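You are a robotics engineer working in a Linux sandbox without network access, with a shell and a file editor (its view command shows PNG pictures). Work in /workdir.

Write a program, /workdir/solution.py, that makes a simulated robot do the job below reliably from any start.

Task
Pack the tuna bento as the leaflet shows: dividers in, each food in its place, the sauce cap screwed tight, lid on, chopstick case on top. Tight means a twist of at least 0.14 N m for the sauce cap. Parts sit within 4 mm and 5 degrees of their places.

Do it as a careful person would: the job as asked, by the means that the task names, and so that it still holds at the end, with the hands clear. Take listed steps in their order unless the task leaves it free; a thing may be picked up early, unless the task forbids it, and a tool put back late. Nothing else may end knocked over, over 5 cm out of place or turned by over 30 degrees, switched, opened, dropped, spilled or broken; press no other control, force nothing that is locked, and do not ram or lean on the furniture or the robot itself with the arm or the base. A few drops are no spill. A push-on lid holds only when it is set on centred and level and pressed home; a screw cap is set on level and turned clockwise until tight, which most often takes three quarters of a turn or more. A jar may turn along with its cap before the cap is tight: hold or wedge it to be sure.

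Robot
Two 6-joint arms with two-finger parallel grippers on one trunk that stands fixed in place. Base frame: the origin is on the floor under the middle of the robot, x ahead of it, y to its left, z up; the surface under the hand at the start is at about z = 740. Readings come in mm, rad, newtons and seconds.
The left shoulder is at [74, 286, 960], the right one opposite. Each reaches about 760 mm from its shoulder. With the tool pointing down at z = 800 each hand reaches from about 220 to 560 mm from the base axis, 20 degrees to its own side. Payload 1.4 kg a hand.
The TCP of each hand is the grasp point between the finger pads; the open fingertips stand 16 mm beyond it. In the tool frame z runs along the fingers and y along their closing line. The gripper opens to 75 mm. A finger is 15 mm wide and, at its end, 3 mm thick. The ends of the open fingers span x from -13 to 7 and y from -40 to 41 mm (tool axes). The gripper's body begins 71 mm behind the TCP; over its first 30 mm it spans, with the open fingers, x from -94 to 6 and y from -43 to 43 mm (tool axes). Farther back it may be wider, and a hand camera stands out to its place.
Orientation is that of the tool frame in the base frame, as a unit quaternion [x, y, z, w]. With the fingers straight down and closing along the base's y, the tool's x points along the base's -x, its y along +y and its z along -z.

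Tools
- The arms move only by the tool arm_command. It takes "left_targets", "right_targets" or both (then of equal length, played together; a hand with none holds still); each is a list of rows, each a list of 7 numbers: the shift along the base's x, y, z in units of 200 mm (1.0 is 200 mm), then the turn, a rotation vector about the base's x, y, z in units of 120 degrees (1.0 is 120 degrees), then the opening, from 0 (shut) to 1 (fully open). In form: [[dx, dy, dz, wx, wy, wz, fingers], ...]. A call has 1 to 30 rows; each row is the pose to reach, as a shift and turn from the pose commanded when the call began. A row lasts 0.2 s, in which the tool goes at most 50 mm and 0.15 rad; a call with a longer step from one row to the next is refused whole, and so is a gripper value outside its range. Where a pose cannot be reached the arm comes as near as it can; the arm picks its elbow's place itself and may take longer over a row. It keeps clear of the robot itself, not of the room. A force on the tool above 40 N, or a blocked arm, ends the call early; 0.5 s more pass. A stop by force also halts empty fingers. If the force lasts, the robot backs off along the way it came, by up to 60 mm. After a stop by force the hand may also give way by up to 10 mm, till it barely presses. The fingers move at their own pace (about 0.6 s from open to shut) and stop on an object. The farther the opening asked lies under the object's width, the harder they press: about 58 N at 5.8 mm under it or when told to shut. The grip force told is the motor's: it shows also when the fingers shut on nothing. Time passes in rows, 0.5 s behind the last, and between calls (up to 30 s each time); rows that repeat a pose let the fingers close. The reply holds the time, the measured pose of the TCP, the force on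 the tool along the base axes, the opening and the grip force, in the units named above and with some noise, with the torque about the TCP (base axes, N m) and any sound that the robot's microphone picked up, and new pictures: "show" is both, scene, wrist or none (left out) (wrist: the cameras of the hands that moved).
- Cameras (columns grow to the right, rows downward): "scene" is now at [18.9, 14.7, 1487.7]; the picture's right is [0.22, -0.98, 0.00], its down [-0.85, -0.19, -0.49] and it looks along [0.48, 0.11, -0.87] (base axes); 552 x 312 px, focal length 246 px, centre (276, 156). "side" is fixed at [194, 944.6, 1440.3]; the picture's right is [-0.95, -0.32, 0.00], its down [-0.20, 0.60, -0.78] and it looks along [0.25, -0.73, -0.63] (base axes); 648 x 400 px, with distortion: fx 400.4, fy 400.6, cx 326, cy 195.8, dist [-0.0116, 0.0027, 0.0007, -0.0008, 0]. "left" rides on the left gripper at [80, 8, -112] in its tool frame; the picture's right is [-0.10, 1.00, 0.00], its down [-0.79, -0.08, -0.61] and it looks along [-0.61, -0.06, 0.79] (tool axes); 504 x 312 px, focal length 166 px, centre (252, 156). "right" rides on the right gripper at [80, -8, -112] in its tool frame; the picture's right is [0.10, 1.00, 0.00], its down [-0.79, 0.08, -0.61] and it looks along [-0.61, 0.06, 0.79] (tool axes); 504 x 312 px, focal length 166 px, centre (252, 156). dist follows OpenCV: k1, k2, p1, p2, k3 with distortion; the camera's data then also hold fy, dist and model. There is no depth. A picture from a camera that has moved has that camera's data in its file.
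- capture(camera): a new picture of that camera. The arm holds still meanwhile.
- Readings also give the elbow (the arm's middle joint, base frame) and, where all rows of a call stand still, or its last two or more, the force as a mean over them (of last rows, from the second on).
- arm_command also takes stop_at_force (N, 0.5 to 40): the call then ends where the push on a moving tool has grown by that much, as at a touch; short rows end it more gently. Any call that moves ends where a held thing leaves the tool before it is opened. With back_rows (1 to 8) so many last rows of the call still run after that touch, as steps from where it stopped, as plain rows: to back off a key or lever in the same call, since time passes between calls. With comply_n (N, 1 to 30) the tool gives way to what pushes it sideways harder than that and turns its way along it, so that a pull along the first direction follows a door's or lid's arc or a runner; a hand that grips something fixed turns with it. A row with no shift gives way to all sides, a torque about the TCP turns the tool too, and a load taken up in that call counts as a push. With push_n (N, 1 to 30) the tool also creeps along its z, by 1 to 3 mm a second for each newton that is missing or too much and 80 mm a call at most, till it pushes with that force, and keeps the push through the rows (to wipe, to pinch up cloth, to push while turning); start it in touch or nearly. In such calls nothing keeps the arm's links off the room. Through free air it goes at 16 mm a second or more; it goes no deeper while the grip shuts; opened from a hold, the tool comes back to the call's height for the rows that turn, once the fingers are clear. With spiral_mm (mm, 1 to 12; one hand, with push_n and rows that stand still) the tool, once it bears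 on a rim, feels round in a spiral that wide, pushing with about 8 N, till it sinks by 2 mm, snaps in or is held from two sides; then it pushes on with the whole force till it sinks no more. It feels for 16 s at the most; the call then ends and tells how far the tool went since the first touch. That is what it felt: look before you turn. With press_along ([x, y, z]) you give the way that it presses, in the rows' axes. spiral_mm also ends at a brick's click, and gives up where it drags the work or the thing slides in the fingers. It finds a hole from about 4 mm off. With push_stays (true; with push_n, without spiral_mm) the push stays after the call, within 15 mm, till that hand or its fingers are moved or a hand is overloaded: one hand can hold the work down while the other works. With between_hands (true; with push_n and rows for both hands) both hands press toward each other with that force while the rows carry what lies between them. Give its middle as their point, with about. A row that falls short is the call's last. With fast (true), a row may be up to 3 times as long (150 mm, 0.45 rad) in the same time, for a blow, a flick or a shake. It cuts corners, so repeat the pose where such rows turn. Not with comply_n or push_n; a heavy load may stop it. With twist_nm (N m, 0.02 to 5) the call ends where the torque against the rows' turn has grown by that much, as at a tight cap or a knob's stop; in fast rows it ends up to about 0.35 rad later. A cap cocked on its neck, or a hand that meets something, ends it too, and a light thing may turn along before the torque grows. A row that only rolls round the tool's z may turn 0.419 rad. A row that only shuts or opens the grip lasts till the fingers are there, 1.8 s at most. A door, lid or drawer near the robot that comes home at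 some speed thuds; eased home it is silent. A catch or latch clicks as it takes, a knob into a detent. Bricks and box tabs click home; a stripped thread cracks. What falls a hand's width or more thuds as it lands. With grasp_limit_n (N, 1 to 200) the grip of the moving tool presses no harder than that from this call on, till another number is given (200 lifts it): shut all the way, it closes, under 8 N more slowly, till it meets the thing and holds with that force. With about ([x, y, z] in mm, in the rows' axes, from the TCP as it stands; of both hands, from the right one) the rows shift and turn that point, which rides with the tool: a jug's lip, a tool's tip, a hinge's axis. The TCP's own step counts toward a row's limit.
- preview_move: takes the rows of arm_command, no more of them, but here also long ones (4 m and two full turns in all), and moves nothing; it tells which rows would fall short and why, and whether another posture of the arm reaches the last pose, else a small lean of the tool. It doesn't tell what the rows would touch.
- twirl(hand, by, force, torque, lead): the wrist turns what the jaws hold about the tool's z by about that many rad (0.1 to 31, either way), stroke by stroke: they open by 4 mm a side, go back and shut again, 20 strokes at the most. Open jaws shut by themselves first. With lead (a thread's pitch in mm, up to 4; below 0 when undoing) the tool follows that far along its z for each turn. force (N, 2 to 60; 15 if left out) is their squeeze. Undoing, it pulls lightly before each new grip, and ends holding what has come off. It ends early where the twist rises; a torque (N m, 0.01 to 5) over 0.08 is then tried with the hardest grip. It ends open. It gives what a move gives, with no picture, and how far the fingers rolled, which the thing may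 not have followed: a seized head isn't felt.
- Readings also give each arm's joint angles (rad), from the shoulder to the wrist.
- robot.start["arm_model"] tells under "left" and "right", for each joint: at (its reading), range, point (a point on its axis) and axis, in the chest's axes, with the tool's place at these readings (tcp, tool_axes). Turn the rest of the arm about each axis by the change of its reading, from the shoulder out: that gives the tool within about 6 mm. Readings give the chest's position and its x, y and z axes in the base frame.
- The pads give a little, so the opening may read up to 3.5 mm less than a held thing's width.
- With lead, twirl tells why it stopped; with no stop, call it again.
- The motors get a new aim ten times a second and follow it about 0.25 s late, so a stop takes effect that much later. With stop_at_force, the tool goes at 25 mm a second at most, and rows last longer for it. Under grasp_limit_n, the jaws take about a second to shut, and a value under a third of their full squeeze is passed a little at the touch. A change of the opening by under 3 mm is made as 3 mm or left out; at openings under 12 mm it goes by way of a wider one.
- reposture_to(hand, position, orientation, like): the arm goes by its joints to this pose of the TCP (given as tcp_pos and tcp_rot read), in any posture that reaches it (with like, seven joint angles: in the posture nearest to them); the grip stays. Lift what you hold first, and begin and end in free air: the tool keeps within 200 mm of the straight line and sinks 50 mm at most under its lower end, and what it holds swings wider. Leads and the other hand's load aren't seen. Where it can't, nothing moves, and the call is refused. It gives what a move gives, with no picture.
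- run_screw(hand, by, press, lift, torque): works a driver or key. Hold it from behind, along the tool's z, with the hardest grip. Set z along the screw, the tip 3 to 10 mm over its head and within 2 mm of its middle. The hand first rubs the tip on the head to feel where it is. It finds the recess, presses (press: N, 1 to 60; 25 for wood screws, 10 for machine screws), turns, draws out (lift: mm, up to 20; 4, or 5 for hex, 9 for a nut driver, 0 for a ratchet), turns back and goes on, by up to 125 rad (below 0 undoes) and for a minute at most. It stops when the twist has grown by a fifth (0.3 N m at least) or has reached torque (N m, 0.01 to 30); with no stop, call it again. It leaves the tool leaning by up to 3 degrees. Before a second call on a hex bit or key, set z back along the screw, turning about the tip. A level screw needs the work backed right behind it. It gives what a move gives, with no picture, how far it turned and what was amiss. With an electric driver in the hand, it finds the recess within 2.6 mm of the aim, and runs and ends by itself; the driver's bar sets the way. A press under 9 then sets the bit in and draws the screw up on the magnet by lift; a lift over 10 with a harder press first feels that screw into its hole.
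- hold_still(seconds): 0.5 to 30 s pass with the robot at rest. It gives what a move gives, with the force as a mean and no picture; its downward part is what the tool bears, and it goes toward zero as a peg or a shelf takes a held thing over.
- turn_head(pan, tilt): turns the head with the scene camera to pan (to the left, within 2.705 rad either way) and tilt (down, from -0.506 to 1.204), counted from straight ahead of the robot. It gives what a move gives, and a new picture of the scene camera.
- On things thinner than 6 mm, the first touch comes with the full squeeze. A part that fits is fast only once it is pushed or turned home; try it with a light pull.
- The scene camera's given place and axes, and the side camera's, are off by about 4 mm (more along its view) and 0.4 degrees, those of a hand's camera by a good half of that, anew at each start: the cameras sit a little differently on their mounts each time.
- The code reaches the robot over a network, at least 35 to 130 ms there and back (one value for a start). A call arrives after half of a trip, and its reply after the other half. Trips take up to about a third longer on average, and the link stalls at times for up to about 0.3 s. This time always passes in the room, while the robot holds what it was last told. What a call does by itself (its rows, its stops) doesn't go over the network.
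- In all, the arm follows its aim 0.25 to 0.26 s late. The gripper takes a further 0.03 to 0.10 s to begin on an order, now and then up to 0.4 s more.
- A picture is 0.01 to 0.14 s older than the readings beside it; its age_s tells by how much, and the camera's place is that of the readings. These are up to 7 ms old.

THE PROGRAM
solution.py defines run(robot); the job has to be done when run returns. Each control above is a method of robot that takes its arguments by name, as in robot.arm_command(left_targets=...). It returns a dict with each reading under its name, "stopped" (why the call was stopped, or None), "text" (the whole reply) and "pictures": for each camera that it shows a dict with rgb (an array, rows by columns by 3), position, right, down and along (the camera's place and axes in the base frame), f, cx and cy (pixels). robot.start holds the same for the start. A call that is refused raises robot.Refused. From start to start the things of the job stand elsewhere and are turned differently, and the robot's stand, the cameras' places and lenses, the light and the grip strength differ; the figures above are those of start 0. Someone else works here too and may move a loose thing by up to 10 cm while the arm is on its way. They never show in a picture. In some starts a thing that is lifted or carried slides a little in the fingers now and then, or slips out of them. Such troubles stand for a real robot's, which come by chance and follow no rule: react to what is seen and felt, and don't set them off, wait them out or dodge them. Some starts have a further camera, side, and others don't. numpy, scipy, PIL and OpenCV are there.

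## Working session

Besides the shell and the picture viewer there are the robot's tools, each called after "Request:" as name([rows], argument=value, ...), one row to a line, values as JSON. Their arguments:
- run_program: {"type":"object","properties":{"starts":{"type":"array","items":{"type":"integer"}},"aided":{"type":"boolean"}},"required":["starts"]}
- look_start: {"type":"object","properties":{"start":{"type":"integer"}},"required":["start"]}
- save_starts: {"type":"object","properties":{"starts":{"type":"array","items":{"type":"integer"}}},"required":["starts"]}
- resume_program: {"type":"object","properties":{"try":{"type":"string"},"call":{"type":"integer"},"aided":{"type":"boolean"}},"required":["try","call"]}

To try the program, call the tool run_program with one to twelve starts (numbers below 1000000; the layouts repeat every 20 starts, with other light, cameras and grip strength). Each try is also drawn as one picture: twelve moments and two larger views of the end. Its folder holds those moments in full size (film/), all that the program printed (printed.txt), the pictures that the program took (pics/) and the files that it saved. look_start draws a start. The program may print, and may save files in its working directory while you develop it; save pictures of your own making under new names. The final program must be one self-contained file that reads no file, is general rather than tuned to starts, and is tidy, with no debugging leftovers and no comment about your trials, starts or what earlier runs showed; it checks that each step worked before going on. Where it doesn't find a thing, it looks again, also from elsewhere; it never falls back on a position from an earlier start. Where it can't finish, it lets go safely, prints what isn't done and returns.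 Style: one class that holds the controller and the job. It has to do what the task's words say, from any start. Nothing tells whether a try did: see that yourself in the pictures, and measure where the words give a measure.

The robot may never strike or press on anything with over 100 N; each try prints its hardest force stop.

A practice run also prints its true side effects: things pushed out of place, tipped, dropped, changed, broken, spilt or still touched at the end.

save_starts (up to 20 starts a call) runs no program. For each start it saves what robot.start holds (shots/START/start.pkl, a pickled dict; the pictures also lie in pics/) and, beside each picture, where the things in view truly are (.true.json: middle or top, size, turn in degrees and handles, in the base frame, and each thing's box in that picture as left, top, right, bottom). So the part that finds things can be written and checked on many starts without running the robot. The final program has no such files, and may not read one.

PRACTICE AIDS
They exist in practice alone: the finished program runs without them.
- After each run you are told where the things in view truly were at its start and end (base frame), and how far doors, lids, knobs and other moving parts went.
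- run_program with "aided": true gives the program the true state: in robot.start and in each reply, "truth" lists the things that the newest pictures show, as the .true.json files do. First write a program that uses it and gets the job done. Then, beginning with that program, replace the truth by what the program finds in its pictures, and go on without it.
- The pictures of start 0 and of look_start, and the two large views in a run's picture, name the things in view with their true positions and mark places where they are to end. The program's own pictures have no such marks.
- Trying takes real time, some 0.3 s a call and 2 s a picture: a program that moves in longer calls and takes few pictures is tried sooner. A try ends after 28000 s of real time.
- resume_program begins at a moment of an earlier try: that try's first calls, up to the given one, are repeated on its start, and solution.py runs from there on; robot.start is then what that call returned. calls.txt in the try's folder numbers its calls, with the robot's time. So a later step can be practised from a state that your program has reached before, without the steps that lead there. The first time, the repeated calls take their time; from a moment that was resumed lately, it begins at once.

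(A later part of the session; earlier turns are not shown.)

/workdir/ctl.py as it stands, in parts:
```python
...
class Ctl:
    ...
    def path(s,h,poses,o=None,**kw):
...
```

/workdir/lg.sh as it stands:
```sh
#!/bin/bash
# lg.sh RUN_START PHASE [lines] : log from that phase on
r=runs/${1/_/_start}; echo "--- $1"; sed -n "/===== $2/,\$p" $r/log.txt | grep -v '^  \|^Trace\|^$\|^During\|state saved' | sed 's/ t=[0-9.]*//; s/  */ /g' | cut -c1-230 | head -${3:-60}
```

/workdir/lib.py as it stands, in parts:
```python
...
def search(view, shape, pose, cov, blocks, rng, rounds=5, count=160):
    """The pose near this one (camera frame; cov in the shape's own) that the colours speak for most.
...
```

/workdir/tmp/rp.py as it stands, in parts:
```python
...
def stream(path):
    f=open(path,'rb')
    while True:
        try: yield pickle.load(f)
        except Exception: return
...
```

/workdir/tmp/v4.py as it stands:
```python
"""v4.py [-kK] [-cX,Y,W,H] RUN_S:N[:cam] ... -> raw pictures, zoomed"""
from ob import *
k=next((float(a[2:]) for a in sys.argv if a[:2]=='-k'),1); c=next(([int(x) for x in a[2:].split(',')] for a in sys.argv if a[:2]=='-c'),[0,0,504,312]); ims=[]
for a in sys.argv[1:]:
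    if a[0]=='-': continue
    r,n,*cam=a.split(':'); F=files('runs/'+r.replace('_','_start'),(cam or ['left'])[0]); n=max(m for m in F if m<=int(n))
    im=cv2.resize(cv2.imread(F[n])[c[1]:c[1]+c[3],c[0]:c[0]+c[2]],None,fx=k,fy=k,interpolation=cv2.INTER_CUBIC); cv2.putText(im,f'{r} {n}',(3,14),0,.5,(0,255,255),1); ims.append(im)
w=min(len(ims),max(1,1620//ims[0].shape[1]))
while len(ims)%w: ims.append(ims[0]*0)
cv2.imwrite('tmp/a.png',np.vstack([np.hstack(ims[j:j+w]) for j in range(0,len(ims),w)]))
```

```bash
cd /workdir && cat src/18_grips.py; sed -n '/^SHAPES/,/^}/p' src/10_shapes.py; grep -n "def resting_turns" -A22 src/*.py | cut -d- -f3- | cut -c1-170; grep -n "def choose" -A32 src/25_track.py | cut -d- -f2-
```

```text
# ---------------------------------------------------------------- grips and places

HOVER = 55.0
FINE = np.array([1.0, 1.0, 1.5, 0.02, 0.02, 0.02])
PITCHES = np.array([-45, -35, -25, -16, -8, 0, 8, 16, 25, 33, 40, 45, 48]) * DEG
# Where things are taken if not across their middle: x, y, z, the hand's heading, width, depth of the tips, cost.
HANDLES = {
    'box': [(0, y, 20, heading, 4.6, 16, 0) for y in (-85.8, 85.8) for heading in (0, 180)]
    + [(x, y, 20, heading, 4.6, 16, 0.8) for x in (-121.5, 121.5) for y in (-25, 25) for heading in (90, 270)],
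    'divided box': [(0, y, 20, heading, 4.6, 16, 0) for y in (-85.8, 85.8) for heading in (0, 180)],
    'long divider': [(34, 0, 13, 180, 5, 16, 0), (-34, 0, 13, 0, 5, 16, 0)],
    'short divider': [(x, 0, 13, heading, 5, 16, 0.5 * ((x > 0) == (heading == 0)))
                      for x in (-24, 24) for heading in (0, 180)],
    'lid': [(0, 0, 5, heading, 33, 3.5, 0) for heading in (0, 180)]
    + [(0, y, 5, heading, 3.6, 3.5, 3) for y in (-14.7, 14.7) for heading in (0, 180)],
    'case': [(side * x, 0, 0, heading, 22, 4, cost) for side, heading in ((1, 0), (-1, 180))
             for x, cost in ((0, 0), (60, 0.5), (85, 1.4), (-60, 1.7), (-85, 2.4))],
    'closed pot': [(0, 0, 12, heading, 38.8, 3.5, 0) for heading in range(0, 360, 15)],
}
SQUEEZE = {'box': 58, 'divided box': 58, 'long divider': 58, 'short divider': 58, 'lid': 30, 'case': 25, 'pot': 15,
           'cap': 45, 'closed pot': 30}
SOFT_SQUEEZE = 1.2
CAPPED = ('cap', 'closed pot')
# Things that look the same on their side, and the width below which they lie so between the pads.
NARROW = {'rice ball': 29.85, 'omelette': 24.0}
# The leaflet's places: x to the right and y to the back for someone who faces the gold fan, and the turn.
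PLACES = {'long divider': [(0, 0, 0)], 'short divider': [(-40.2, 0, 90), (40.2, 0, 90)],
          'tuna': [(-24.5, 43, 0), (24.5, 43, 0), (0, 43, 0)], 'omelette': [(64, 43, 0), (98, 43, 0)],
          'rice ball': [(-99, 43, 0), (-63, 43, 0)], 'ginger cup': [(18.75, -43, 0)], 'bean cup': [(-18.75, -43, 0)],
          'roll': [(-99, -43, 0), (-63, -43, 0)], 'pot': [(81, -43, 0)], 'lid': [(0, 0, 0)], 'case': [(0, 0, 0)]}
# The left arm's joint angles at which it shows the pot to the right hand, and the twist that it gives the cap.
SHOWING, TIGHT = np.array([-0.35, 0.52, 1.7, 0.15, -0.55, 0]), 0.2


def resting_frame(shape, pose):
    """The turn, in a thing's own frame, whose z is the axis that points most nearly up."""
    up = pose[2, :3]
    if abs(up[2]) > norm(up[:2]):
        return turn(1, np.pi * (up[2] < 0))
    heading = np.arctan2(up[1], up[0])
    return turn(2, np.round(heading / (np.pi / 2)) * np.pi / 2 if shape.period else heading) @ turn(1, np.pi / 2)


def levelled(shape, pose):
    """The pose set level on the side that is lowest, with the middle at z = 0, and the middle's height over that side."""
    rest = resting_frame(shape, pose)
    level = shift(*pose[:2, 3]) @ turn(2, yaw_of(pose @ rest)) @ inv(rest)
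    return level, abs(level[2, :3]) @ shape.half if shape.period else shape.half[2 * int(abs(level[2, 2]) > 0.5)]


def handles(kind, pose):
    """Where a thing that lies like this can be taken: poses in its frame whose y is the closing line, and for
    each the width, the depth of the fingertips, the cost, and how far along and up the grip may be shifted."""
    shape = SHAPES[kind]
    rest = resting_frame(shape, pose) if shape.small else np.eye(4)
    half = abs(rest[:3, :3].T) @ shape.half if shape.period else np.roll(shape.half, int(abs(rest[2, 2]) < 0.5))
    circular = not shape.period and abs(rest[2, 2]) > 0.5
    if kind in HANDLES and (shape.period or circular):
        rows = [row + (0, 0) for row in HANDLES[kind]]
    else:
        deepest = max(half[2] - 4.5, 3)
        rows = [(0, 0, 0, heading, 2 * half[int(heading % 180 == 0)], depth, 0.1 * (deepest - depth),
                 max(half[int(heading % 180 > 0)] - 9, 0) * (not circular), 0.3 * half[2])
                for heading in range(0, 360, 15 if circular else 90) for depth in {deepest, 3, 0.5}]
    x, y, z, heading, *figures = np.array(rows).T
    return rest @ shift(x, y, z) @ turn(2, heading * DEG), np.array(figures).T


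def grip_poses(anchors, figures, draws):
    """The tool's poses for grips at these handles, the same once the pads have set the thing straight between
    them, and their costs.  A draw is pitch, skew, incline and the shares of the shifts along and up."""
    (_, depth, cost, along, rise), (pitch, skew, incline, *shares) = figures.T, draws.T
    corner = (7 * abs(np.sin(pitch)) - depth * (1 - np.cos(pitch))).clip(0) * (rise == 0)
    along, rise = along * shares[0], rise * shares[1]
    anchors, hand = anchors @ shift(along, 0, rise + corner), turn(1, pitch) @ FLIP @ shift(2.5, 0, depth - 16)
    return (anchors @ turn(2, skew) @ turn(0, incline) @ hand, anchors @ turn(0, incline / 2 * (rise > 0)) @ hand,
            cost + 1.2 * abs(pitch) + 4 * abs(skew) + 4 * abs(incline) + 0.15 * rise
            + np.interp(abs(along), [0, 8, 16], [0, 0.5, 4.5]))


def backed(tools, distance):
    """The tool's poses drawn upward by this distance, in the plane of its fingers."""
    way = unit([0, 0, 1] - tools[..., :3, 1] * tools[..., 2:3, 1]) * np.asarray(distance)[..., None]
    return shift(*np.moveaxis(way, -1, 0)) @ tools



def either_way(poses, costs):
    """The goals for a large thing that may have these poses or be turned end for end."""
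    return lambda grip: (np.r_[poses, poses @ turn(2, np.pi)], np.r_[costs, costs])

SHAPES = {
    'box': open_box(),
    'divided box': open_box((117.5, 2.5, 0), (2.5, 82, -40.2), (2.5, 82, 40.2)),
    'lid': lid(),
    'closed box': lid(LID_Z),
    'long divider': shape([divider(117.5)], (117.5, 2.5, 17), np.pi),
    'short divider': shape([divider(82)], (82, 2.5, 17), np.pi),
    'rack': shape([divider(x, y, 'lacquer side') for x, y in ((117.5, 38), (82, 0), (82, -38))], (117.5, 40, 17),
                  2 * np.pi, count=900),
    'tuna': shape([solid([(0, 0, 0, -8, 'seared'), (11, 22, 2, -8, 'seared'), (11, 22, 2, 8, 'glazed fat'),
                          (7.5, 18.5, 0.5, 8, 'glazed flesh'), (0, 0, 0, 8, 'glazed flesh')])], (11, 22, 8), np.pi),
    'omelette': shape([block(13, 21, 5, 11, 'yellow', bevel=1.5)], (13, 21, 11), np.pi),
    'rice ball': rice_ball(),
    'roll': shape([disc((0, -12, 'black'), (16, -12, 'black'), (16, 12, 'white'), (5.5, 12, 'green'), (0, 12, 'green'))],
                  (16, 16, 12), 0),
    'bean cup': cup('green'),
    'ginger cup': cup('pink'),
    'pot': shape([disc((0, -14.5, 'mirror'), (17.8, -14.5, 'mirror'), (17.8, 5, 'mirror'), (15.8, 14.5, 'mirror'),
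                       posts=slice(2)),
                  disc((15.8, 8, 'mirror'), (15.8, 14.5, 'sauce'), (0, 14.5, 'sauce'))], (18, 18, 14.5), 0),
    'closed pot': shape([disc((0, -16.8, 'mirror'), (17.8, -16.8, 'mirror'), (17.8, 7.2, 'yellow'), (19.4, 7.2, 'yellow'),
                              (19.4, 16.8, 'yellow'), (0, 16.8, 'yellow'), traced=[1, 3, 4])], (19.4, 19.4, 16.8), 0),
    'cap': shape([block(19.4, 19.4, 19.4, 4.8, 'yellow')], (19.4, 19.4, 4.8), 0),
    'case': shape([block(100, 11, 2, 9, 'lacquer', bevel=1.5)], (100, 11, 9), np.pi, sharp=True),
}
src/17_match.py:10:def resting_turns(kind, tumbled):
    """The ways in which a thing may lie, upright first, each with the height of its middle.

    Things that look alike from above and below, or from all sides, have fewer ways that can be told apart.
    """
    shape = SHAPES[kind]
    x, y, z = shape.half
    ways = [(np.eye(4), z)]
    if shape.small and kind not in ('rice ball', 'omelette', 'cap'):
        ways += [(turn(1, np.pi / 2), x)] + [(turn(1, np.pi), z)] * (tumbled and kind != 'roll')
    if kind.endswith('divider') and tumbled:
        ways += [(turn(0, np.pi / 2), y)]
    return ways


def outline_share(view, shape, pose, blocks):
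    """The share of the shape's edges that the picture shows at this pose (camera frame)."""
    _, pixels, normal, materials, crease = edge_points(view, shape, pose, blocks)
    if len(pixels) < 8:
        return 0.0
    by_contrast = np.mean(materials[:, 0] == MATERIALS.index('seared')) > 0.75
    return np.mean(find_edges(view, shape, pixels, normal, materials, crease, 2, by_contrast)[1] > 0)

151:    def choose(self, views, thing, ways):
        """Keeps that one of the ways (pose, covariance) for the thing which the views bear out best, and tells how well."""
        trials = [(0, self.snapshot())]
        for pose, cov in ways:
            self.assume(thing, pose, cov, thing.holder)
            likelihood = 1 - 0.1 * tilt_of(pose) * (thing.tumbled and tilt_of(pose) > 1)
            trials.append((likelihood * sum(self.observe(view, thing) for view in views), self.snapshot()))
            self.restore(*trials[0][1])
        merit, state = max(trials, key=lambda trial: trial[0])
        self.restore(*state)
        self.merits = [trial[0] for trial in trials]
        return merit / len(views)

    def shown(self, view, thing):
        """The share of the thing's outline that ought to show in the view."""
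        camera = self.camera(view)
        points = carry(inv(camera) @ self.where(thing), corner_points(thing.shape) * [1, 1, 0] + [0, 0, thing.shape.half[2]])
        free = look_up(view, project(view, points))[1] & (points[:, 2] > 30)
        return np.mean(free & ~hidden(np.zeros(3), points, self.blocks(camera, [thing])))
```

```bash
cd /workdir && cat > tmp/sl.py <<'E'
import glob,re,sys
for d in sorted(glob.glob('runs/0[2-9]*_start*')):
    r=d[5:8]
    if r in('043','046') or r<(sys.argv[1] if len(sys.argv)>1 else '000'): continue
    try: L=open(d+'/log.txt').read().split('\n')
    except: continue
    n=0; g=None
    for l in L:
        if 'PICK' in l: n+=1; p=l
        if 'grasp miss' in l: g=l
        if 'held thing left' in l and g:
            c=lambda s:int(re.match(r'\[(\d+)',s)[1]); t=lambda s:float(re.search(r't=([\d.]+)',s)[1])
            print(d[5:].replace('_start','_'),'pick',n,re.search(r'PICK (.*?) \[',p)[1],'tool',re.search(r'tool tilt (\d+)',p)[1],'calls after',c(l)-c(g),'dt %.0f'%(t(l)-t(g)),'t %.0f'%t(l),re.search(r'row \d+',l)[0],re.search(r'width.*',g)[0])
E
python tmp/sl.py; ./lg.sh 047_104 rice 70 | sed -n '1,75p' | cut -c1-150
```

```text
026_2 pick 3 box left tool 8 calls after 3 dt 6 t 287 row 11 width 4.9 force 57.7
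026_2 pick 4 box left tool 3 calls after 72 dt 184 t 465 row 5 width 4.9 force 57.7
027_7 pick 2 long divider left tool 0 calls after 1 dt 2 t 274 row 5 width 4.2 force 56.4
031_2 pick 23 rice ball left tool 0 calls after 37 dt 37 t 1229 row 4 width 46.9 force 1.8
031_2 pick 26 rice ball left tool 8 calls after 3 dt 12 t 1346 row 11 width 46.5 force 3.5
031_7 pick 15 omelette left tool 0 calls after 2 dt 5 t 817 row 7 width 40.0 force 5.6
031_7 pick 20 rice ball right tool 45 calls after 2 dt 5 t 1021 row 5 width 47.3 force 2.7
032_0 pick 46 case left tool 1 calls after 1 dt 2 t 2275 row 4 width 21.0 force 22.1
032_5 pick 11 tuna left tool 0 calls after 1 dt 3 t 673 row 7 width 42.0 force 6.3
032_7 pick 16 rice ball left tool 25 calls after 2 dt 5 t 935 row 8 width 46.8 force 3.4
033_3 pick 22 rice ball right tool 38 calls after 1 dt 3 t 1085 row 6 width 30.3 force 5.9
033_7 pick 1 box left tool 0 calls after 1 dt 2 t 276 row 6 width 4.8 force 56.1
033_7 pick 7 tuna left tool 0 calls after 1 dt 3 t 505 row 7 width 42.0 force 5.0
033_8 pick 1 lid left tool 25 calls after 3 dt 8 t 266 row 16 width 35.1 force 26.9
033_8 pick 27 ginger cup left tool 18 calls after 2 dt 6 t 1293 row 13 width 34.4 force 6.7
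034_7 pick 1 box left tool 0 calls after 1 dt 2 t 265 row 5 width 4.8 force 55.9
036_17 pick 2 case left tool 0 calls after 1 dt 2 t 284 row 5 width 21.5 force 21.3
036_17 pick 17 rice ball right tool 45 calls after 1 dt 2 t 911 row 5 width 30.0 force 4.0
036_17 pick 21 rice ball right tool 35 calls after 1 dt 3 t 1049 row 6 width 35.9 force 3.6
036_18 pick 8 tuna right tool 0 calls after 2 dt 5 t 485 row 8 width 21.4 force 2.9
036_18 pick 24 roll left tool 20 calls after 1 dt 3 t 1163 row 6 width 29.2 force 3.9
042_107 pick 9 tuna left tool 0 calls after 1 dt 2 t 578 row 8 width 42.0 force 6.3
042_112 pick 1 lid left tool 25 calls after 1 dt 2 t 256 row 7 width 35.0 force 27.5
042_112 pick 15 omelette right tool 35 calls after 2 dt 6 t 853 row 10 width 39.7 force 7.1
042_115 pick 3 box left tool 0 calls after 1 dt 2 t 420 row 10 width 4.9 force 57.2
042_115 pick 34 lid left tool 32 calls after 1 dt 3 t 2008 row 7 width 35.0 force 28.2
047_100 pick 12 tuna left tool 0 calls after 1 dt 2 t 656 row 6 width 43.8 force 1.1
047_104 pick 19 rice ball right tool 20 calls after 2 dt 5 t 1005 row 6 width 30.2 force 2.3
047_121 pick 30 case left tool 0 calls after 1 dt 2 t 1692 row 5 width 21.4 force 22.2
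047_126 pick 6 short divider left tool 16 calls after 1 dt 2 t 413 row 6 width 4.2 force 57.9
047_132 pick 17 rice ball right tool 39 calls after 1 dt 3 t 1002 row 4 width 52.1 force 2.2
047_132 pick 33 lid left tool 17 calls after 1 dt 3 t 2042 row 8 width 35.0 force 28.0
047_135 pick 18 rice ball left tool 50 calls after 1 dt 3 t 1041 row 5 width 32.4 force 2.4
047_135 pick 19 rice ball left tool 49 calls after 1 dt 2 t 1078 row 4 width 33.1 force 1.2
--- 047_104
[524] ===== rice
[524] PICK rice ball right [ 603.4 -180.3 754.6] tilt 0 tool tilt 25 askew 0 open 51/31 cost 1.3/1.4 -> [351. 17.7 764.5] yaw -130 tilt 0
[532] GAUGE rice ball 31.0 31.0 [0]
[532] grasp miss [ 0.8 -0. 1.3 -0. -0.1 0. ] width 29.7 force 5.3
[535] see case FAILED 0.66 0.87
[541] PICK rice ball left [351.8 18.4 764.5] tilt 0 tool tilt 0 askew 0 open 68/48 cost 0.2/1.7 -> [507.2 372.1 774.3] yaw -90 tilt 0
[551] grasp miss [-0.4 1.3 -0.7 -0.2 -0. -0. ] width 46.1 force 4.9
[567] release [ 0.2 -1. 1.3 -0.2 0.1 -0.1] width 46.1 true [ 2. -1. 1.] yaw 0 tilt 0
[571] SITS rice ball [ 1.8 -0.8 0. ] yaw -1.8 tilt 0.0 true [ 2. -1. 0.] yaw 0 tilt 0
[571] PICK rice ball right [ 591.9 -268.2 760.1] tilt 15 tool tilt 20 askew 0 open 51/31 cost 1.4/1.5 -> [351. 17.7 764.5] yaw 130 tilt 0
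[580] grasp miss [ 1.2 -0.9 1.2 0. 0.5 -0.1] width 30.2 force 2.3
[582] arm_command {'stopped': 'stopped in row 6 (right hand): the held thing left the tool; the commanded pose is now the measured one'}
placing the rice ball: the rice ball slipped out of the fingers
[582] setback 1
[588] look for rice ball [ 557.2 -160.3 764.5] 30 from 584 0.00 
[599] see rice ball FAILED 0.59 0.80
[599] see rice ball FAILED 0.56 0.76
[599] look for rice ball [ 583. -231.4 761.7] 30 from 594 0.15 tilt 23
[599] table views
[628] look for rice ball [472.4 336.1 802.6] 30 from 622 0.00 
[633] see rice ball FAILED 0.54 0.39
[633] look for rice ball [631.8 261.3 754.6] 30 from 628 0.18 tilt 0
[637] look for rice ball [633. 209.3 754.5] 30 from 633 0.00 
[642] see rice ball FAILED 0.61 0.78
[642] see rice ball FAILED 0.55 0.83
[642] see rice ball FAILED 0.57 0.59
[642] see rice ball FAILED 0.51 0.73
[642] look for rice ball [ 587.7 -230. 760.4] 30 from 637 0.00 tilt 20
[642] table views
[669] look for rice ball [420.1 222.7 805.2] 30 from 664 0.00 
[674] see rice ball FAILED 0.57 0.87
[674] see rice ball FAILED 0.52 0.86
[674] see rice ball FAILED 0.54 0.70
[674] see rice ball FAILED 0.49 0.79
[674] look for rice ball [ 584.1 -230.3 761.8] 30 from 669 0.00 tilt 19
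placing the rice ball: the rice ball is not to be found
[674] setback 2
[675] table views
[702] see rice ball FAILED 0.59 0.87
[702] see rice ball FAILED 0.52 0.86
[702] see rice ball FAILED 0.56 0.88
[702] see rice ball FAILED 0.47 0.86
[702] look for rice ball [ 583. -228. 762.8] 30 from 697 0.00 tilt 20
[702] table views
[729] see rice ball FAILED 0.58 0.81
[729] see rice ball FAILED 0.53 0.84
[729] see rice ball FAILED 0.55 0.68
[729] see rice ball FAILED 0.51 0.82
[729] look for rice ball [ 588. -234.4 760.6] 30 from 725 0.00 tilt 19
[735] look for rice ball [400.5 263.6 774.5] 30 from 729 0.00 
placing the rice ball: the rice ball is not to be found
[735] setback 3
[736] table views
[762] see rice ball FAILED 0.44 0.85
[762] see rice ball FAILED 0.54 0.89
[762] see rice ball FAILED 0.41 0.73
[762] see rice ball FAILED 0.46 0.88
[762] look for rice ball [ 583.4 -233.4 762.2] 30 from 758 0.00 tilt 20
[762] table views
[791] look for rice ball [396.9 374. 781.3] 30 from 786 0.00 
[795] look for rice ball [399.1 179.5 802.3] 30 from 791 0.00 
[801] see rice ball FAILED 0.59 0.92
[801] see rice ball FAILED 0.52 0.83
[801] see rice ball FAILED 0.53 0.91
[801] see rice ball FAILED 0.53 0.76
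[801] look for rice ball [ 583.2 -229.6 761.6] 30 from 795 0.00 tilt 20
placing the rice ball: the rice ball is not to be found
[801] setback 4
[801] table views
KeyError: 'too many sweeps'
```

```bash
cd /workdir && cat tmp/v1.py; cat tmp/rp.py; python tmp/v4.py -k1.07 047_104:579:right 047_104:596:right 047_104:599:right 047_104:640:right 047_104:642:right 047_104:674:right
```

```text
"""v1.py RUN:N[:kind] ... -> observation overlays (raw | overlay)"""
from ob import *
ims=[]; raw='-r' in sys.argv; crop=next((int(a[2:]) for a in sys.argv if a[:2]=='-c'),None); k=next((int(a[2:]) for a in sys.argv if a[:2]=='-k'),1)
for a in sys.argv[1:]:
    if a[0]=='-': continue
    r,n,*kind=a.split(':'); run=rundir(r.replace('_','_start')) if not os.path.exists('runs/'+r.replace('_','_start')) else 'runs/'+r.replace('_','_start')
    O=[o for o in stream(run+'/obs.pkl') if o['n']==int(n) and(not kind or kind[0] in o['kind'])]
    if not O: print('none',a); O=[o for o in stream(run+'/obs.pkl') if o['n']<=int(n)]
    ims.append(show(run,O[-1],k,crop,() if raw else('M0','M1')))
w=max(1,1600//ims[0].shape[1])
while len(ims)%w and len(ims)>w: ims.append(ims[0]*0)
cv2.imwrite('tmp/a.png',np.vstack([np.hstack(ims[j:j+w]) for j in range(0,len(ims),w)])[...,::-1])
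"""replay(run, phase, until): re-runs the dev build on a try's recorded replies; returns the packer at that call"""
import os,sys,pickle,glob,json,importlib.util,cv2,numpy as np
os.environ['OMP_NUM_THREADS']=os.environ['OPENBLAS_NUM_THREADS']='1'
def stream(path):
    f=open(path,'rb')
    while True:
        try: yield pickle.load(f)
        except Exception: return
class Stop(BaseException): pass
def module(path='/workdir/solution.py'):
    spec=importlib.util.spec_from_file_location('sol',path); m=importlib.util.module_from_spec(spec); sys.modules['sol']=m; spec.loader.exec_module(m); return m
class Replay:
    class Refused(Exception): pass
    def __init__(s,run,until):
        s.run=run; s.until=until; s.calls={c[0]:c for c in stream(run+'/calls.pkl')}; s.n=0
        s.start=s.calls[0][3] if 0 in s.calls else pickle.load(open('/workdir/shots/%s/start.pkl'%run.split('start')[-1],'rb')); s.files={}
        for cam in('left','right','scene'):
            F=sorted([f for f in glob.glob(f'{run}/pics/*_{cam}.png') if '/000_' not in f],key=lambda f:int(f.split('/')[-1].split('_')[0]))
            N=[n for n,name,kw,r in s.calls.values() if kw.get('camera')==cam or(name=='turn_head' and cam=='scene')]
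            s.files.update({n:(cam,f) for n,f in zip(N[::-1],F[::-1])})
    def picture(s,n):
        cam,f=s.files[n]; j=json.load(open(f[:-3]+'json')); j['rgb']=cv2.imread(f)[...,::-1].copy(); return cam,j
    def __getattr__(s,name):
        def call(**kw):
            s.n+=1
            if s.n>s.until: raise Stop
            if s.n not in s.calls: raise s.Refused('recorded')
            _,was,_,r=s.calls[s.n]; r=dict(r)
            if was!=name: print('DIVERGED at',s.n,was,name); raise Stop
            if s.n in s.files: cam,j=s.picture(s.n); r['pictures']={cam:j}
            return r
        return call
def replay(m,run,phase,until,hook=None):
    run='/workdir/runs/'+run.replace('_','_start'); os.makedirs('/workdir/tmp/rp',exist_ok=True); os.chdir('/workdir/tmp/rp')
    m.Dev.save=lambda s,name:None; r=Replay(run,until); s=m.Dev(r); s.quiet=True; N=list(m.phases(s)); k=N.index(phase)
    if k:
        s.load(f'{run}/{N[k-1]}.state'); r.n=s.robot.n=int([l for l in open(run+'/log.txt') if '===== '+phase in l][0].split(']')[0][1:])
    if hook: hook(s)
    try: m.go(s,*N[k:])
    except Stop: pass
    os.chdir('/workdir'); return s
```

```bash
cd /workdir && cat src/25_track.py | sed -n 1,150p
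```

```text
    # ------------------------------------------------------------ seeing

    def view_of(self, camera, picture):
        view = make_view(picture)
        if camera in self.arms:
            arm = self.arms[camera]
            tool = view.pose @ inv(CAMERA_MOUNT[camera])
            arm.gaps.append((forward(camera, arm.q) - tool)[:3, 3])
            self.joints_moved(arm, inverse(camera, shift(*np.median(arm.gaps[-41:], 0)) @ tool))
            view.hand, view.q, view.slack = camera, arm.q, arm.slack
            mask_hand(view, arm.width)
        spots = np.c_[tuple(grid(np.linspace(-0.9, 0.9, 30), np.linspace(-0.95, 0.95, 70), [1]))] * BOARD_HALF
        board = shift(470, 80, BOARD_Z - 5) if self.board is None else self.board
        pixels, seen = look_up(view, project(view, carry(inv(self.camera(view)) @ board, spots)))
        balance = board_balance(pixels[seen])
        if balance is not None:
            self.gains.setdefault(camera, []).append(balance)
        develop(view, picture['rgb'], np.median(self.gains.get(camera, [np.ones(3)])[-9:], 0))
        return view

    def picture(self, hand):
        """A view from the hand's camera, taken again if the arm had not yet come to rest."""
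        for _ in range(3):
            before = self.arms[hand].q
            view = self.view_of(hand, self.robot.capture(camera=hand)['pictures'][hand])
            if abs(view.q - before).max() < 0.01:
                break
        return view

    def camera(self, view):
        if view.hand is None:
            return view.pose
        errors = self.arms[view.hand].errors
        return true_tool(view.hand, view.q, view.slack, errors) @ true_mount(view.hand, errors)

    def frame(self, holder):
        """A thing's pose is kept in the frame of what holds it: a hand, the box, or None for the room."""
        return np.eye(4) if holder is None else self.where(self.box) if holder == 'box' else self.tool(holder)

    def where(self, thing):
        return self.frame(thing.holder) @ thing.pose

    def known(self, without=()):
        return [thing for thing in self.things if thing.pose is not None and thing not in without
                and (thing.holder != 'box' or self.box.pose is not None)]

    def blocks(self, frame=np.eye(4), without=()):
        """The boxes that stand for all known things but these, in this frame."""
        known = self.known(without)
        into = [shift(*-thing.shape.boxes[:, 0].T) @ inv(self.where(thing)) @ frame for thing in known]
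        return (np.concatenate(into + [np.zeros((0, 4, 4))]),
                np.concatenate([thing.shape.boxes[:, 1] for thing in known] + [np.zeros((0, 3))]))

    def spread(self, thing, pose, sideways, up, tilt, yaw):
        """Covariance in a thing's own frame, from spreads along and about the room's axes."""
        yaw = yaw if thing.shape.period or tilt_of(pose) > 1 else 0
        axes = np.kron(np.eye(2), pose[:3, :3])
        return axes.T @ np.diag(np.square([sideways, sideways, up, tilt, tilt, yaw])) @ axes

    def assume(self, thing, pose, cov, holder=None):
        """Starts a thing's estimate afresh from its pose in the room."""
        thing.pose, thing.holder, thing.ignored = inv(self.frame(holder)) @ pose, holder, False
        self.cov[thing.rows], self.cov[:, thing.rows] = 0, 0
        self.cov[np.ix_(thing.rows, thing.rows)] = cov

    def loosen(self, thing, sideways, up=0.0, tilt=0.0, yaw=0.0):
        self.cov[np.ix_(thing.rows, thing.rows)] += self.spread(thing, self.where(thing), sideways, up, tilt, yaw)

    def expect(self, view, thing, change=np.zeros(84)):
        """The thing's pose in the camera's frame, and its slopes by the arms' errors, the box's pose and its own."""
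        changes = change + np.vstack([np.zeros(84), 1e-5 * np.eye(84)])
        errors = {hand: arm.errors + changes[:, arm.rows] for hand, arm in self.arms.items()}
        camera = true_tool(view.hand, view.q, view.slack, errors[view.hand]) @ true_mount(view.hand, errors[view.hand])
        frame = np.eye(4)
        if thing.holder == 'box':
            frame = self.where(self.box) @ twist(changes[:, self.box.rows])
        elif thing.holder:
            arm = self.arms[thing.holder]
            frame = true_tool(thing.holder, arm.q, arm.slack, errors[thing.holder])
        poses = inv(camera) @ frame @ thing.pose @ twist(changes[:, 78:])
        return poses[0], untwist(inv(poses[0]) @ poses[1:]).T / 1e-5

    def fuse(self, view, thing, seen, info):
        """Kalman update with a pose seen by a hand's camera.  Returns how unlikely it was, or None if it is refused."""
        rows = np.r_[:78, thing.rows]
        ray, (depth, tilt) = inv(seen)[:3, 3], (0.5, 0.8) if thing.holder == view.hand else (0.05, 0.04)
        shaded = thing.holder == 'box' and thing.shape.small and thing not in (self.pot, self.cap)
        noise = np.diag(np.square([1.5 if shaded else 0.15] * 3
                                  + [tilt if thing.shape.small else 0.2 / thing.shape.half.max()] * 3))
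        noise[:3, :3] += np.outer(ray, ray) * depth**2 * thing.shape.small
        change = np.zeros(len(self.cov))
        for _ in range(3):
            expected, slopes = self.expect(view, thing, change[rows])
            news = untwist(inv(expected) @ seen) + slopes @ change[rows]
            shared = self.cov[:, rows] @ slopes.T
            narrowing = np.eye(6) + info @ (1.01 * slopes @ shared[rows] + noise)
            trust = np.linalg.solve(narrowing, info)
            change = shared @ trust @ news
        if news @ trust @ news > 35:
            return None
        self.cov = self.cov - shared @ trust @ shared.T
        self.cov = (self.cov + self.cov.T) / 2
        for arm in self.arms.values():
            arm.errors = arm.errors + change[arm.rows]
        for other in self.things:
            if other.pose is not None:
                other.pose = other.pose @ twist(change[other.rows])
        return news @ trust @ news + np.linalg.slogdet(narrowing)[1]

    def observe(self, view, thing):
        """Looks for the thing where it is expected and takes in what the view shows.

        Returns how well the view bears the estimate out, or 0 if the thing isn't there.
        """
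        rows, shape = np.r_[:78, thing.rows], thing.shape
        pose, slopes = self.expect(view, thing)
        cov = slopes @ self.cov[np.ix_(rows, rows)] @ slopes.T
        blocks = self.blocks(self.camera(view), [thing])
        if thing.holder == view.hand and self.arms[view.hand].width > 18:
            view = SimpleNamespace(**{**vars(view), 'free': np.ones_like(view.free)})
        blur = np.sqrt(np.trace(cov[:3, :3]) + np.trace(cov[3:, 3:]) * shape.half.max()**2)
        start, _, share = search(view, shape, pose, cov, blocks, self.rng, int(np.clip(2 * np.log(blur), 0, 7)))
        if blur > 8:
            cov = cov * (8 / blur)**2 + np.diag(np.square([1.5] * 3 + [0.015] * 3))
        starts = [(start, (3, 2, 2) if shape.small or blur < 4 else (8, 5, 3, 2, 2))]
        starts += [(pose, (5, 3, 2, 2))] * (shape.small or shape.lined)
        starts += [(start, (16, 10, 6, 3, 2, 2))] * bool(shape.lined and blur > 12)
        seen, info, found = max((fit_edges(view, shape, each, 4 * cov, blocks, reaches) for each, reaches in starts),
                                key=lambda fit: fit[2])
        self.stats = share, found, start, seen
        if shape.lined:
            needed = 0.25 if self.lid.holder == view.hand else 0.42
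        else:
            needed = 0.55 if share < 0.2 else 0.4 if shape.small else 0.3
        fits = raw_side_fits(view, seen, blocks) if thing.kind == 'tuna' else 1
        if found < needed or fits < 0.3:
            return 0
        surprise = self.fuse(view, thing, seen, info)
        return 0 if surprise is None else found * fits * np.exp(-surprise / 70)

    def snapshot(self):
        return self.cov.copy(), [thing.pose for thing in self.things], [arm.errors.copy() for arm in self.arms.values()]

    def restore(self, cov, poses, errors):
        self.cov = cov.copy()
        for thing, pose in zip(self.things, poses):
            thing.pose = pose
        for arm, values in zip(self.arms.values(), errors):
            arm.errors = values.copy()
```

View /workdir/tmp/a.png

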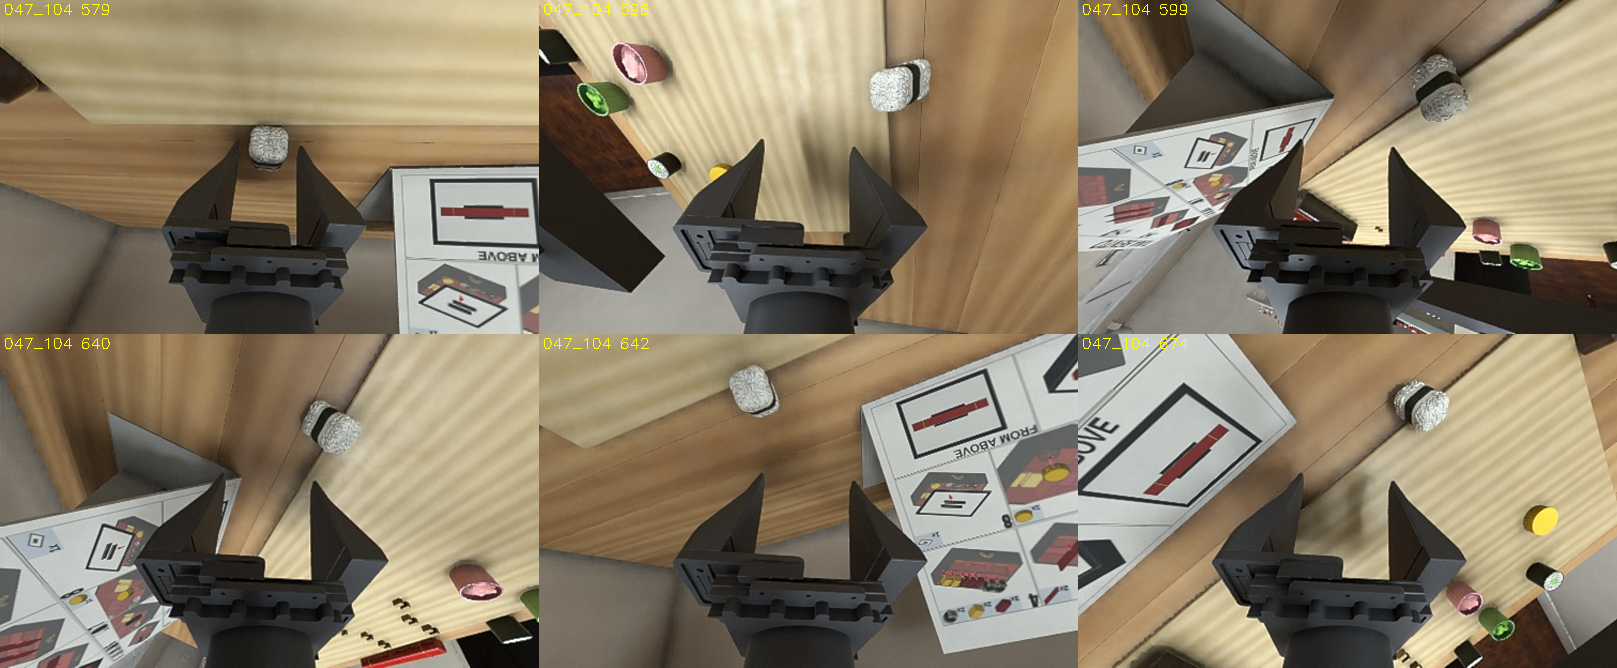

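```bash
cd /workdir && sed -n '/^def divider/,/^$/p;/^def shape/,/^$/p;/^def block/,/^$/p;/^def solid/,/^$/p' src/10_shapes.py; sed -n 25,81p src/17_match.py; ls dev* exp/ 2>/dev/null | tr '\n' ' '; cat build.sh
```

```text
def solid(rings, place=np.eye(4), traced=None, posts=slice(None)):
    """Faces and edges of a stack of rounded rectangles.

def block(x, y, r, z, material, place=np.eye(4), bevel=0.0):
    """A block of one material about its middle, by its half sizes."""
    wall = [(x, y, r, -z, material), (x, y, r, z - bevel, material)]
    top = [(x - bevel, y - bevel, max(r - bevel, 0), z, material)] if bevel else []
    return solid([(0, 0, 0, -z, material)] + wall + top + [(0, 0, 0, z, material)], place)

def shape(solids, half, period, boxes=None, count=360, lined=False, panes=(), sharp=False, brim=None):
    """A thing's looks and bulk.  period is the turn about z after which it looks the same (0: any turn);
    boxes, as (middle, half sizes), stand for it where it hides or blocks something; panes block but don't hide.
    Behind the edges of a lined shape lies its own lining; those of a sharp one show mostly by contrast.
    brim is the height of the outline that it shows from above, if that isn't its top."""
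    start = np.cumsum([0] + [len(part.faces) for part in solids])
    faces, area, material = (np.concatenate([getattr(part, key) for part in solids])
                             for key in ('faces', 'area', 'material'))
    normal = unit(np.cross(faces[:, 2] - faces[:, 0], faces[:, 3] - faces[:, 1]))
    pick = np.searchsorted(np.cumsum(area), (np.arange(count) + 0.5) / count * area.sum())
    u, v = (np.arange(count) * np.array([[0.7549], [0.5698]]) % 1)[..., None]
    a, b, c, d = np.moveaxis(faces[pick], 1, 0)
    near, far = norm(b - a, axis=1, keepdims=True), norm(c - d, axis=1, keepdims=True)
    v = v * (near + far) / (near + np.sqrt(near**2 + v * (far**2 - near**2)) + 1e-9)
    return SimpleNamespace(
        half=np.array(half, float), period=period, lined=lined, small=max(half) < 50, sharp=sharp or max(half) < 50,
        boxes=np.array(boxes or [((0, 0, 0), half)], float), panes=np.array(panes, float), brim=brim or half[2],
        normal=normal, middle=faces.mean(1), material=material, ends=np.concatenate([part.ends for part in solids]),
        sides=np.concatenate([part.sides + first for part, first in zip(solids, start)]),
        points=(1 - v) * (a + u * (b - a)) + v * (d + u * (c - d)), face=pick, patch=area.sum() / count)

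def divider(x, y=0, top='lacquer'):
    return solid([(0, 0, 0, -17, top), (x, 2.5, 0, -17, 'lacquer side'), (x, 2.5, 0, 17, top), (0, 0, 0, 17, top)],
                 shift(y=y), traced=[2])

def outline_share(view, shape, pose, blocks):
    """The share of the shape's edges that the picture shows at this pose (camera frame)."""
    _, pixels, normal, materials, crease = edge_points(view, shape, pose, blocks)
    if len(pixels) < 8:
        return 0.0
    by_contrast = np.mean(materials[:, 0] == MATERIALS.index('seared')) > 0.75
    return np.mean(find_edges(view, shape, pixels, normal, materials, crease, 2, by_contrast)[1] > 0)


def raw_side_fits(view, pose, blocks):
    """How well the picture agrees, from 0 to 1, with which broad face of a tuna slice at this pose is the red one."""
    facing = -unit(pose[:3, 3]) @ pose[:3, 2]
    points = carry(pose, np.c_[tuple(grid(np.linspace(-7, 7, 6), np.linspace(-16, 16, 7), 8 * np.sign(facing)))])
    pixels = project(view, points).astype(np.float32)
    pixels = pixels[look_up(view, pixels)[1] & ~hidden(np.zeros(3), points, blocks)]
    if len(pixels) < 20:
        return 1.0
    rgb = cv2.remap(view.colour, *pixels.T[:, None], cv2.INTER_LINEAR)[0] @ inv(OPPONENT).T
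    redness = np.quantile(colour_features(rgb.clip(0)) @ [0, 1, -1], 0.7) - 1 - 6 * abs(facing)
    return 1 - np.clip(-np.sign(facing) * redness / 4, 0, 1) * np.clip(3 * abs(facing) - 0.6, 0, 1)


def matches(sights, shape, rest, ground, count):
    """Places and yaws at which the shape's top, turned by `rest`, matches the pictures best.

    ground is a grid of points, CELL apart, at the height of that top.
    """
    cells, points = ground.shape[:2], ground.reshape(-1, 3).astype(np.float32)
    upward = (shape.normal[shape.face] @ rest[2, :3]).clip(0)
    materials = np.unique(shape.material[shape.face[upward > 0.3]])
    maps, weights = np.zeros((len(materials), len(points)), np.float32), 1e-4
    for view, to_camera, _ in sights:
        seen = carry(to_camera.astype(np.float32), points)
        bins, free = look_up(view, project(view, seen))
        weight = free * (seen[:, 2] > 30) * (view.f / norm(seen, axis=1))**2 * (unit(seen) @ to_camera[:3, 2])**4
        maps, weights = maps + LIKENESS[materials[:, None], bins] * weight, weights + weight
    maps = ((maps - 1e-4) / weights).astype(np.float32).reshape(-1, *cells)
    maps -= np.array([cv2.GaussianBlur(each, (0, 0), 30 / CELL) for each in maps])
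    reach = int(norm(shape.half) / CELL) + 1
    span = shape.period if rest[2, 2]**2 > 0.5 else 2 * np.pi
    best, best_yaw = np.full(cells, -np.inf), np.zeros(cells)
    for yaw in np.arange(0, span + 1e-3, min(0.5, 6 / shape.half.max())):
        spots = (carry(turn(2, yaw) @ rest, shape.points)[:, :2] / CELL).round().astype(int) + reach
        score = 0
        for material, likeness in zip(materials, maps):
            kernel = np.zeros((2 * reach + 1,) * 2, np.float32)
            np.add.at(kernel, tuple(spots.T), upward * (shape.material[shape.face] == material) * shape.patch)
            score = score + cv2.filter2D(likeness, -1, kernel, borderType=cv2.BORDER_CONSTANT)
        best_yaw[score > best], best = yaw, np.maximum(best, score)
    found = []
    while len(found) < count and best.max() > 0:
        cell = np.unravel_index(best.argmax(), cells)
        found.append(shift(*ground[cell][:2]) @ turn(2, best_yaw[cell]) @ rest)
        best[norm(ground - ground[cell], axis=2) < 24] = 0
    return found


dev.py  exp/: c1.py data1.py e1.py e2.py e3.py e4.py e5.py e6.py g1.py g2.py g3.py j1.py j2.py j3.py k1.py m1.py m2.py s1.py t1.py #!/bin/bash
# ./build.sh            -> final solution.py ; ./build.sh exp/NAME.py -> solution.py with dev harness
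cd /workdir; cat src/[0-8]*.py > lib.py
if [ -z "$1" ]; then cat lib.py src/90_run.py > solution.py
elif [ "$1" != lib ]; then (echo "import os; os.environ['OMP_NUM_THREADS']=os.environ['OPENBLAS_NUM_THREADS']='1'"; cat lib.py harness.py "$1") > solution.py; fi
```

```bash
cd /workdir && python - <<'E'
import sys; sys.path.insert(0,'tmp')
from rp import *
for r,k,n in(('047_start126','divider',221),('047_start104','rice',599)):
    C={c[0]:c for c in stream('runs/'+r+'/calls.pkl')}
    for t in C[n][3].get('truth',[]):
        if k in str(t): print(t)
E
```

```text
(no output)
```

```bash
cd /workdir && cat harness.py | cut -c1-260
```

```text
# ======== dev harness
import sys, pickle, time, traceback
np.set_printoptions(precision=1, suppress=True, linewidth=170)
NAME={'closed box':'box','bento box':'box','seared tuna slice':'tuna','omelette slice':'omelette','cucumber roll':'roll','bento lid':'lid'}
U=np.array([1,1,1,1/DEG,1/DEG,1/DEG])
def tpose(t): return shift(*t['centre'])@turn(2,t['yaw']*DEG)
class Tap:
    def __init__(s,robot): s._r=robot; s.start=robot.start; s.Refused=robot.Refused; s.n=0; s.t=robot.start.get('t',0); s.last=dict(robot.start); s.f=open('calls.pkl','wb'); s.packer=None; MOCK or pickle.dump((0,'start',{},{k:v for k,v in robot.start.items() i
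    def __getattr__(s,name):
        def call(**kw):
            s.n+=1
            try: r=getattr(s._r,name)(**kw)
            except s.Refused as e: print(f'[{s.n}] REFUSED',name,str(e)[:200]); raise
            s.last.update({k:v for k,v in r.items() if k!='pictures'}); s.t=r.get('t',s.t); s.pics=r.get('pictures')
            odd={k:v for k,v in r.items() if 'out of reach' in k or 'sound' in k or 'hear' in k or (k=='stopped' and v)}
            if 'push_n' in kw: odd=r['text'].split('chest')[-1][-400:]
            if odd: print(f'[{s.n}] t={s.t}',name,str(odd)[:400])
            pickle.dump((s.n,name,kw,{k:v for k,v in r.items() if k not in('pictures','truth')}),s.f); s.f.flush()
            return r
        return call
class Dev(BentoPacker):
    def __init__(s,robot):
        s.obs=open('obs.pkl','wb'); s.quiet=False; s.t0=time.time(); super().__init__(Tap(robot))
    def say(s,*a): print(f'[{s.robot.n}] t={s.robot.t:.0f}',*a)
    def truth(s,kind): return [t for t in s.robot.last.get('truth',[]) if NAME.get(t['name'],t['name'])==kind]
    def of(s,kind): return [t for t in s.things if t.kind==kind]
    def from_truth(s):
        for kind in set(KINDS):
            for th,t in zip(s.of(kind),sorted(s.truth(kind),key=lambda t:-t['centre'][0])):
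                P=tpose(t); flat=t['tilt']==0; s.assume(th,P,s.spread(th,P,4,.6 if flat else 3,.005 if flat else .03 if t['tilt']<5 else .3,.03))
        s.set_room(shift(*s.of('long divider')[0].pose[:3,3]))
    def view_of(s,camera,picture):
        v=super().view_of(camera,picture); v.n=s.robot.n; v.camera=camera; v.width=s.arms[camera].width if camera in s.arms else 0; v.gains=np.median(s.gains.get(camera,[np.ones(3)])[-9:],0); return v
    def observe(s,view,thing,*a,**k):
        rows=np.r_[:78,thing.rows]; M0,J=s.expect(view,thing); cov=J@s.cov[np.ix_(rows,rows)]@J.T; blocks=s.blocks(s.camera(view),[thing])
        ok=super().observe(view,thing,*a,**k); M1,_=s.expect(view,thing)
        pickle.dump(dict(n=view.n,hand=view.hand,width=view.width,gains=view.gains,kind=thing.kind,held=thing.holder,stats=s.stats[:2],M0=M0,M1=M1,cov=cov,ok=ok,blocks=blocks,cam=s.camera(view)),s.obs); s.obs.flush()
        if not(s.quiet and ok): s.say(' see',thing.kind,thing.holder or '',untwist(inv(M0)@M1)*U if ok else 'FAILED %.2f %.2f'%s.stats[:2])
        return ok
    def layout(s):
        T=pickle.load(open('/workdir/tmp/truths.pkl','rb')); box=lambda L:np.array([t['centre'] for t in L if t['name']=='bento box'][0])
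        return min(range(20),key=lambda n:norm(box(T[n])-box(s.robot.start['truth'])))
    def force(s,hand='left'): return np.array(s.robot.last.get(hand+'_mean force',s.robot.last[hand+'_ft_force']))
    def save(s,name):
        pickle.dump({k:v for k,v in vars(s).items() if k not in('robot','obs','t0')},open(name+'.state','wb')); s.say('state saved',name); open(name+'.stamp','w').write(repr((s.robot.t,list(s.robot.last['left_tcp_pos']))))
    def load(s,path):
        d=pickle.load(open(path,'rb')); new=s.things; vars(s).update(d)
        for a in s.arms.values(): vars(a).setdefault('gaps',[]); vars(a).setdefault('pace',1.); vars(a).setdefault('squeeze',0)
        for t,n in zip(s.things,new): v={**vars(n),**vars(t)}; vars(t).clear(); vars(t).update(v); t.shape=SHAPES[t.kind]
    def hold_pot(s):
        s.fingers('right',0,grasp_limit_n=30); s.say(' HOLD POT',s.arms['right'].width); return super().hold_pot()
    def drag_box(s): s.say('DRAG',s.where(s.box)[:3,3],s.box_cost,s.box_costs(s.where(s.box)[None])); super().drag_box(); s.say(' dragged',s.where(s.box)[:3,3],s.box_cost)
    def take(s,th,way):
        if th.holder!=way.hand:
            g=way.grip; T=s.where(th)@g.pose; a=untwist(inv(g.pose)@g.held)[3:]/DEG
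            s.say('PICK',th.kind,way.hand,s.where(th)[:3,3],'tilt %.0f tool tilt %.0f askew %.0f open %.0f/%.0f cost %.1f/%.1f'%(tilt_of(s.where(th))/DEG,tilt_of(T@FLIP)/DEG,norm(a),g.opening,g.width,g.cost,way.cost),'->',way.goal[:3,3],'yaw %.0f tilt %.0f'%(y
        return super().take(th,way)
    def true_off(s,th):
        T=s.truth(th.kind); B=s.truth('box')
        if not T or not B or th.place is None: return ''
        B=tpose(B[0]); B=B@turn(2,np.pi*(B[:3,0]@s.where(s.box)[:3,0]<0)); t=min(T,key=lambda t:norm(t['centre']-(B@th.place)[:3,3])); d=inv(th.place)@inv(B)@tpose(t)
        return 'true %s yaw %.0f tilt %.0f'%(d[:3,3].round(0),wrap(yaw_of(d),np.pi)/DEG*bool(th.shape.period),t['tilt'])
    def inspect(s,things):
        for th in things:
            super().inspect([th]); d=inv(th.place)@th.pose
            s.say('SITS' if s.sits(th) else 'OFF',th.kind,d[:3,3],'yaw %.1f tilt %.1f'%(wrap(yaw_of(d),np.pi)/DEG*bool(th.shape.period),tilt_of(d)/DEG),'doubt'*bool(th.doubtful),s.true_off(th))
    def grasp(s,h,th,g):
        m=s.miss(h,s.where(th)@g.pose)*U
        try: super().grasp(h,th,g)
        finally: s.say(' grasp miss',m,'width',s.arms[h].width,'force',s.robot.last.get(h+'_grip_force'))
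    def release(s,h,goal,holder,sw):
        th=s.held(h)
        if holder: s.say(' release',untwist(inv(s.frame(holder)@goal)@s.where(th))*U,'width',s.arms[h].width,s.true_off(th))
        return super().release(h,goal,holder,sw)
    def gauge(s,b,g,w): s.say(' GAUGE',b.kind,'%.1f'%(s.arms[b.holder].width+.25*s.arms[b.holder].squeeze),g.width,[t['tilt'] for t in sorted(s.truth(b.kind),key=lambda t:norm(t['centre']-s.where(b)[:3,3]))[:1]]); super().gauge(b,g,w)
    def offsets(s,th,goal):
        h=super().offsets(th,goal); s.say(' height %.1f'%h[:,2].max(),untwist(inv(s.where(s.box)@goal)@s.where(th))*U,s.force()); return h
    def back_off(s):
        s.setbacks=getattr(s,'setbacks',0)+1; s.say('setback',s.setbacks)
        if s.setbacks>LIMIT: raise KeyError('too many setbacks')
        super().back_off()
    def table_views(s,count):
        s.sweeps=getattr(s,'sweeps',0)+1; s.say('table views')
        if s.sweeps>LIMIT+1: raise KeyError('too many sweeps')
        return super().table_views(count)
    def look_for(s,th,p,r):
        s.merits=[]; n=s.robot.n; ok=super().look_for(th,p,r); s.say(' look for',th.kind,p,r,'from',n,'%.2f'%ok,'' if th.pose is None else 'tilt %.0f'%(tilt_of(s.where(th))/DEG)); return ok
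    def sees_pot(s,goal):
        ok=super().sees_pot(goal); s.say(' SEES POT',ok,s.pot.pose[:3,3],'%.2f %.2f'%s.stats[:2]); return ok
    def turn_down(s,arc):
        th=s.held('left'); rel=lambda:(inv(s.where(s.box))@s.where(th))[:3,3]-arc[0,:3,3]; old=s.approach; out=[rel()]
        def approach(*a): old(*a); out.append(rel()); out.append('F%.0f'%s.force()[2])
        s.approach=approach
        try: super().turn_down(arc)
        finally: del s.approach; s.say(' TURN',th.kind,len(arc),*out)
    def noted(s,thing,each,found):
        if not s.quiet: s.say(' noted',thing.kind,each.pose[:3,3],'tilt %.0f share %.2f outline %.2f merit %.0f'%(tilt_of(each.pose)/DEG,each.share,each.outline,each.merit))
    def error(s,th):
        T=[t for t in s.robot.last.get('truth',[]) if NAME.get(t['name'],t['name'])==th.kind] or [t for t in s.robot.start.get('truth',[]) if NAME.get(t['name'],t['name'])==th.kind]
        if th.pose is None: return th.kind+' MISSING'
        if not T: return ''
        P=s.where(th); t=min(T,key=lambda t:norm(t['centre']-P[:3,3])); d=P[:3,3]-t['centre']; tl=tilt_of(P)/DEG; dy=abs(wrap(yaw_of(P)-t['yaw']*DEG,np.pi))/DEG*bool(th.shape.period)
        return f"{th.kind} off {norm(d[:2]):.0f} dz {d[2]:.0f} tilt {tl:.0f}/{t['tilt']:.0f} yaw {dy:.0f}" if norm(d[:2])>20 or abs(tl-t['tilt'])>8 or(dy>8 and tl<45) else ''
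MOCK=False; LIMIT=5
def phases(s):
    def pack(*kinds): return lambda:[s.pack(k) for k in kinds]
    return dict(survey=s.survey,box=lambda:s.attempt('box',s.place_box),dividers=pack('long divider','short divider'),fan=lambda:s.attempt('fan',s.face_fan),
        tuna=pack('tuna'),omelette=pack('omelette'),rice=pack('rice ball'),cups=pack('ginger cup','bean cup'),rolls=pack('roll'),pot=pack('pot'),
        cap=lambda:s.attempt('cap',s.seal_pot),check=lambda:s.attempt('check',s.check_over),lid=pack('lid'),case=pack('case'))
def go(s,*names):
    for name in names or phases(s):
        s.say('=====',name); s.setbacks=s.sweeps=0; phases(s)[name](); s.save(name); s.done=name
def resume(s):
    import glob
    for f in sorted(glob.glob('/workdir/runs/*/*.stamp'))[::-1]:
        t,p=eval(open(f).read())
        if s.robot.start['t']>0 and abs(t-s.robot.start['t'])<.35 and norm(np.subtract(p,s.robot.start['left_tcp_pos']))<2:
            s.load(f[:-5]+'state'); s.quiet=True; s.say('loaded',f); N=list(phases(s)); name=f.split('/')[-1][:-6]
            return N[N.index(name)+1:] if name in N else N
    return list(phases(s))
def run(robot):
    import contextlib
    s=Dev(robot); s.done=''; err=''
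    with open('log.txt','w',buffering=1) as f, contextlib.redirect_stdout(sys.stdout if MOCK else f):
        try: experiment(s)
        except Exception: print(traceback.format_exc()); err=traceback.format_exc().splitlines()[-1]
    s.say('done',s.done,err,'real',round(time.time()-s.t0),'cpu',round(time.process_time()))
```

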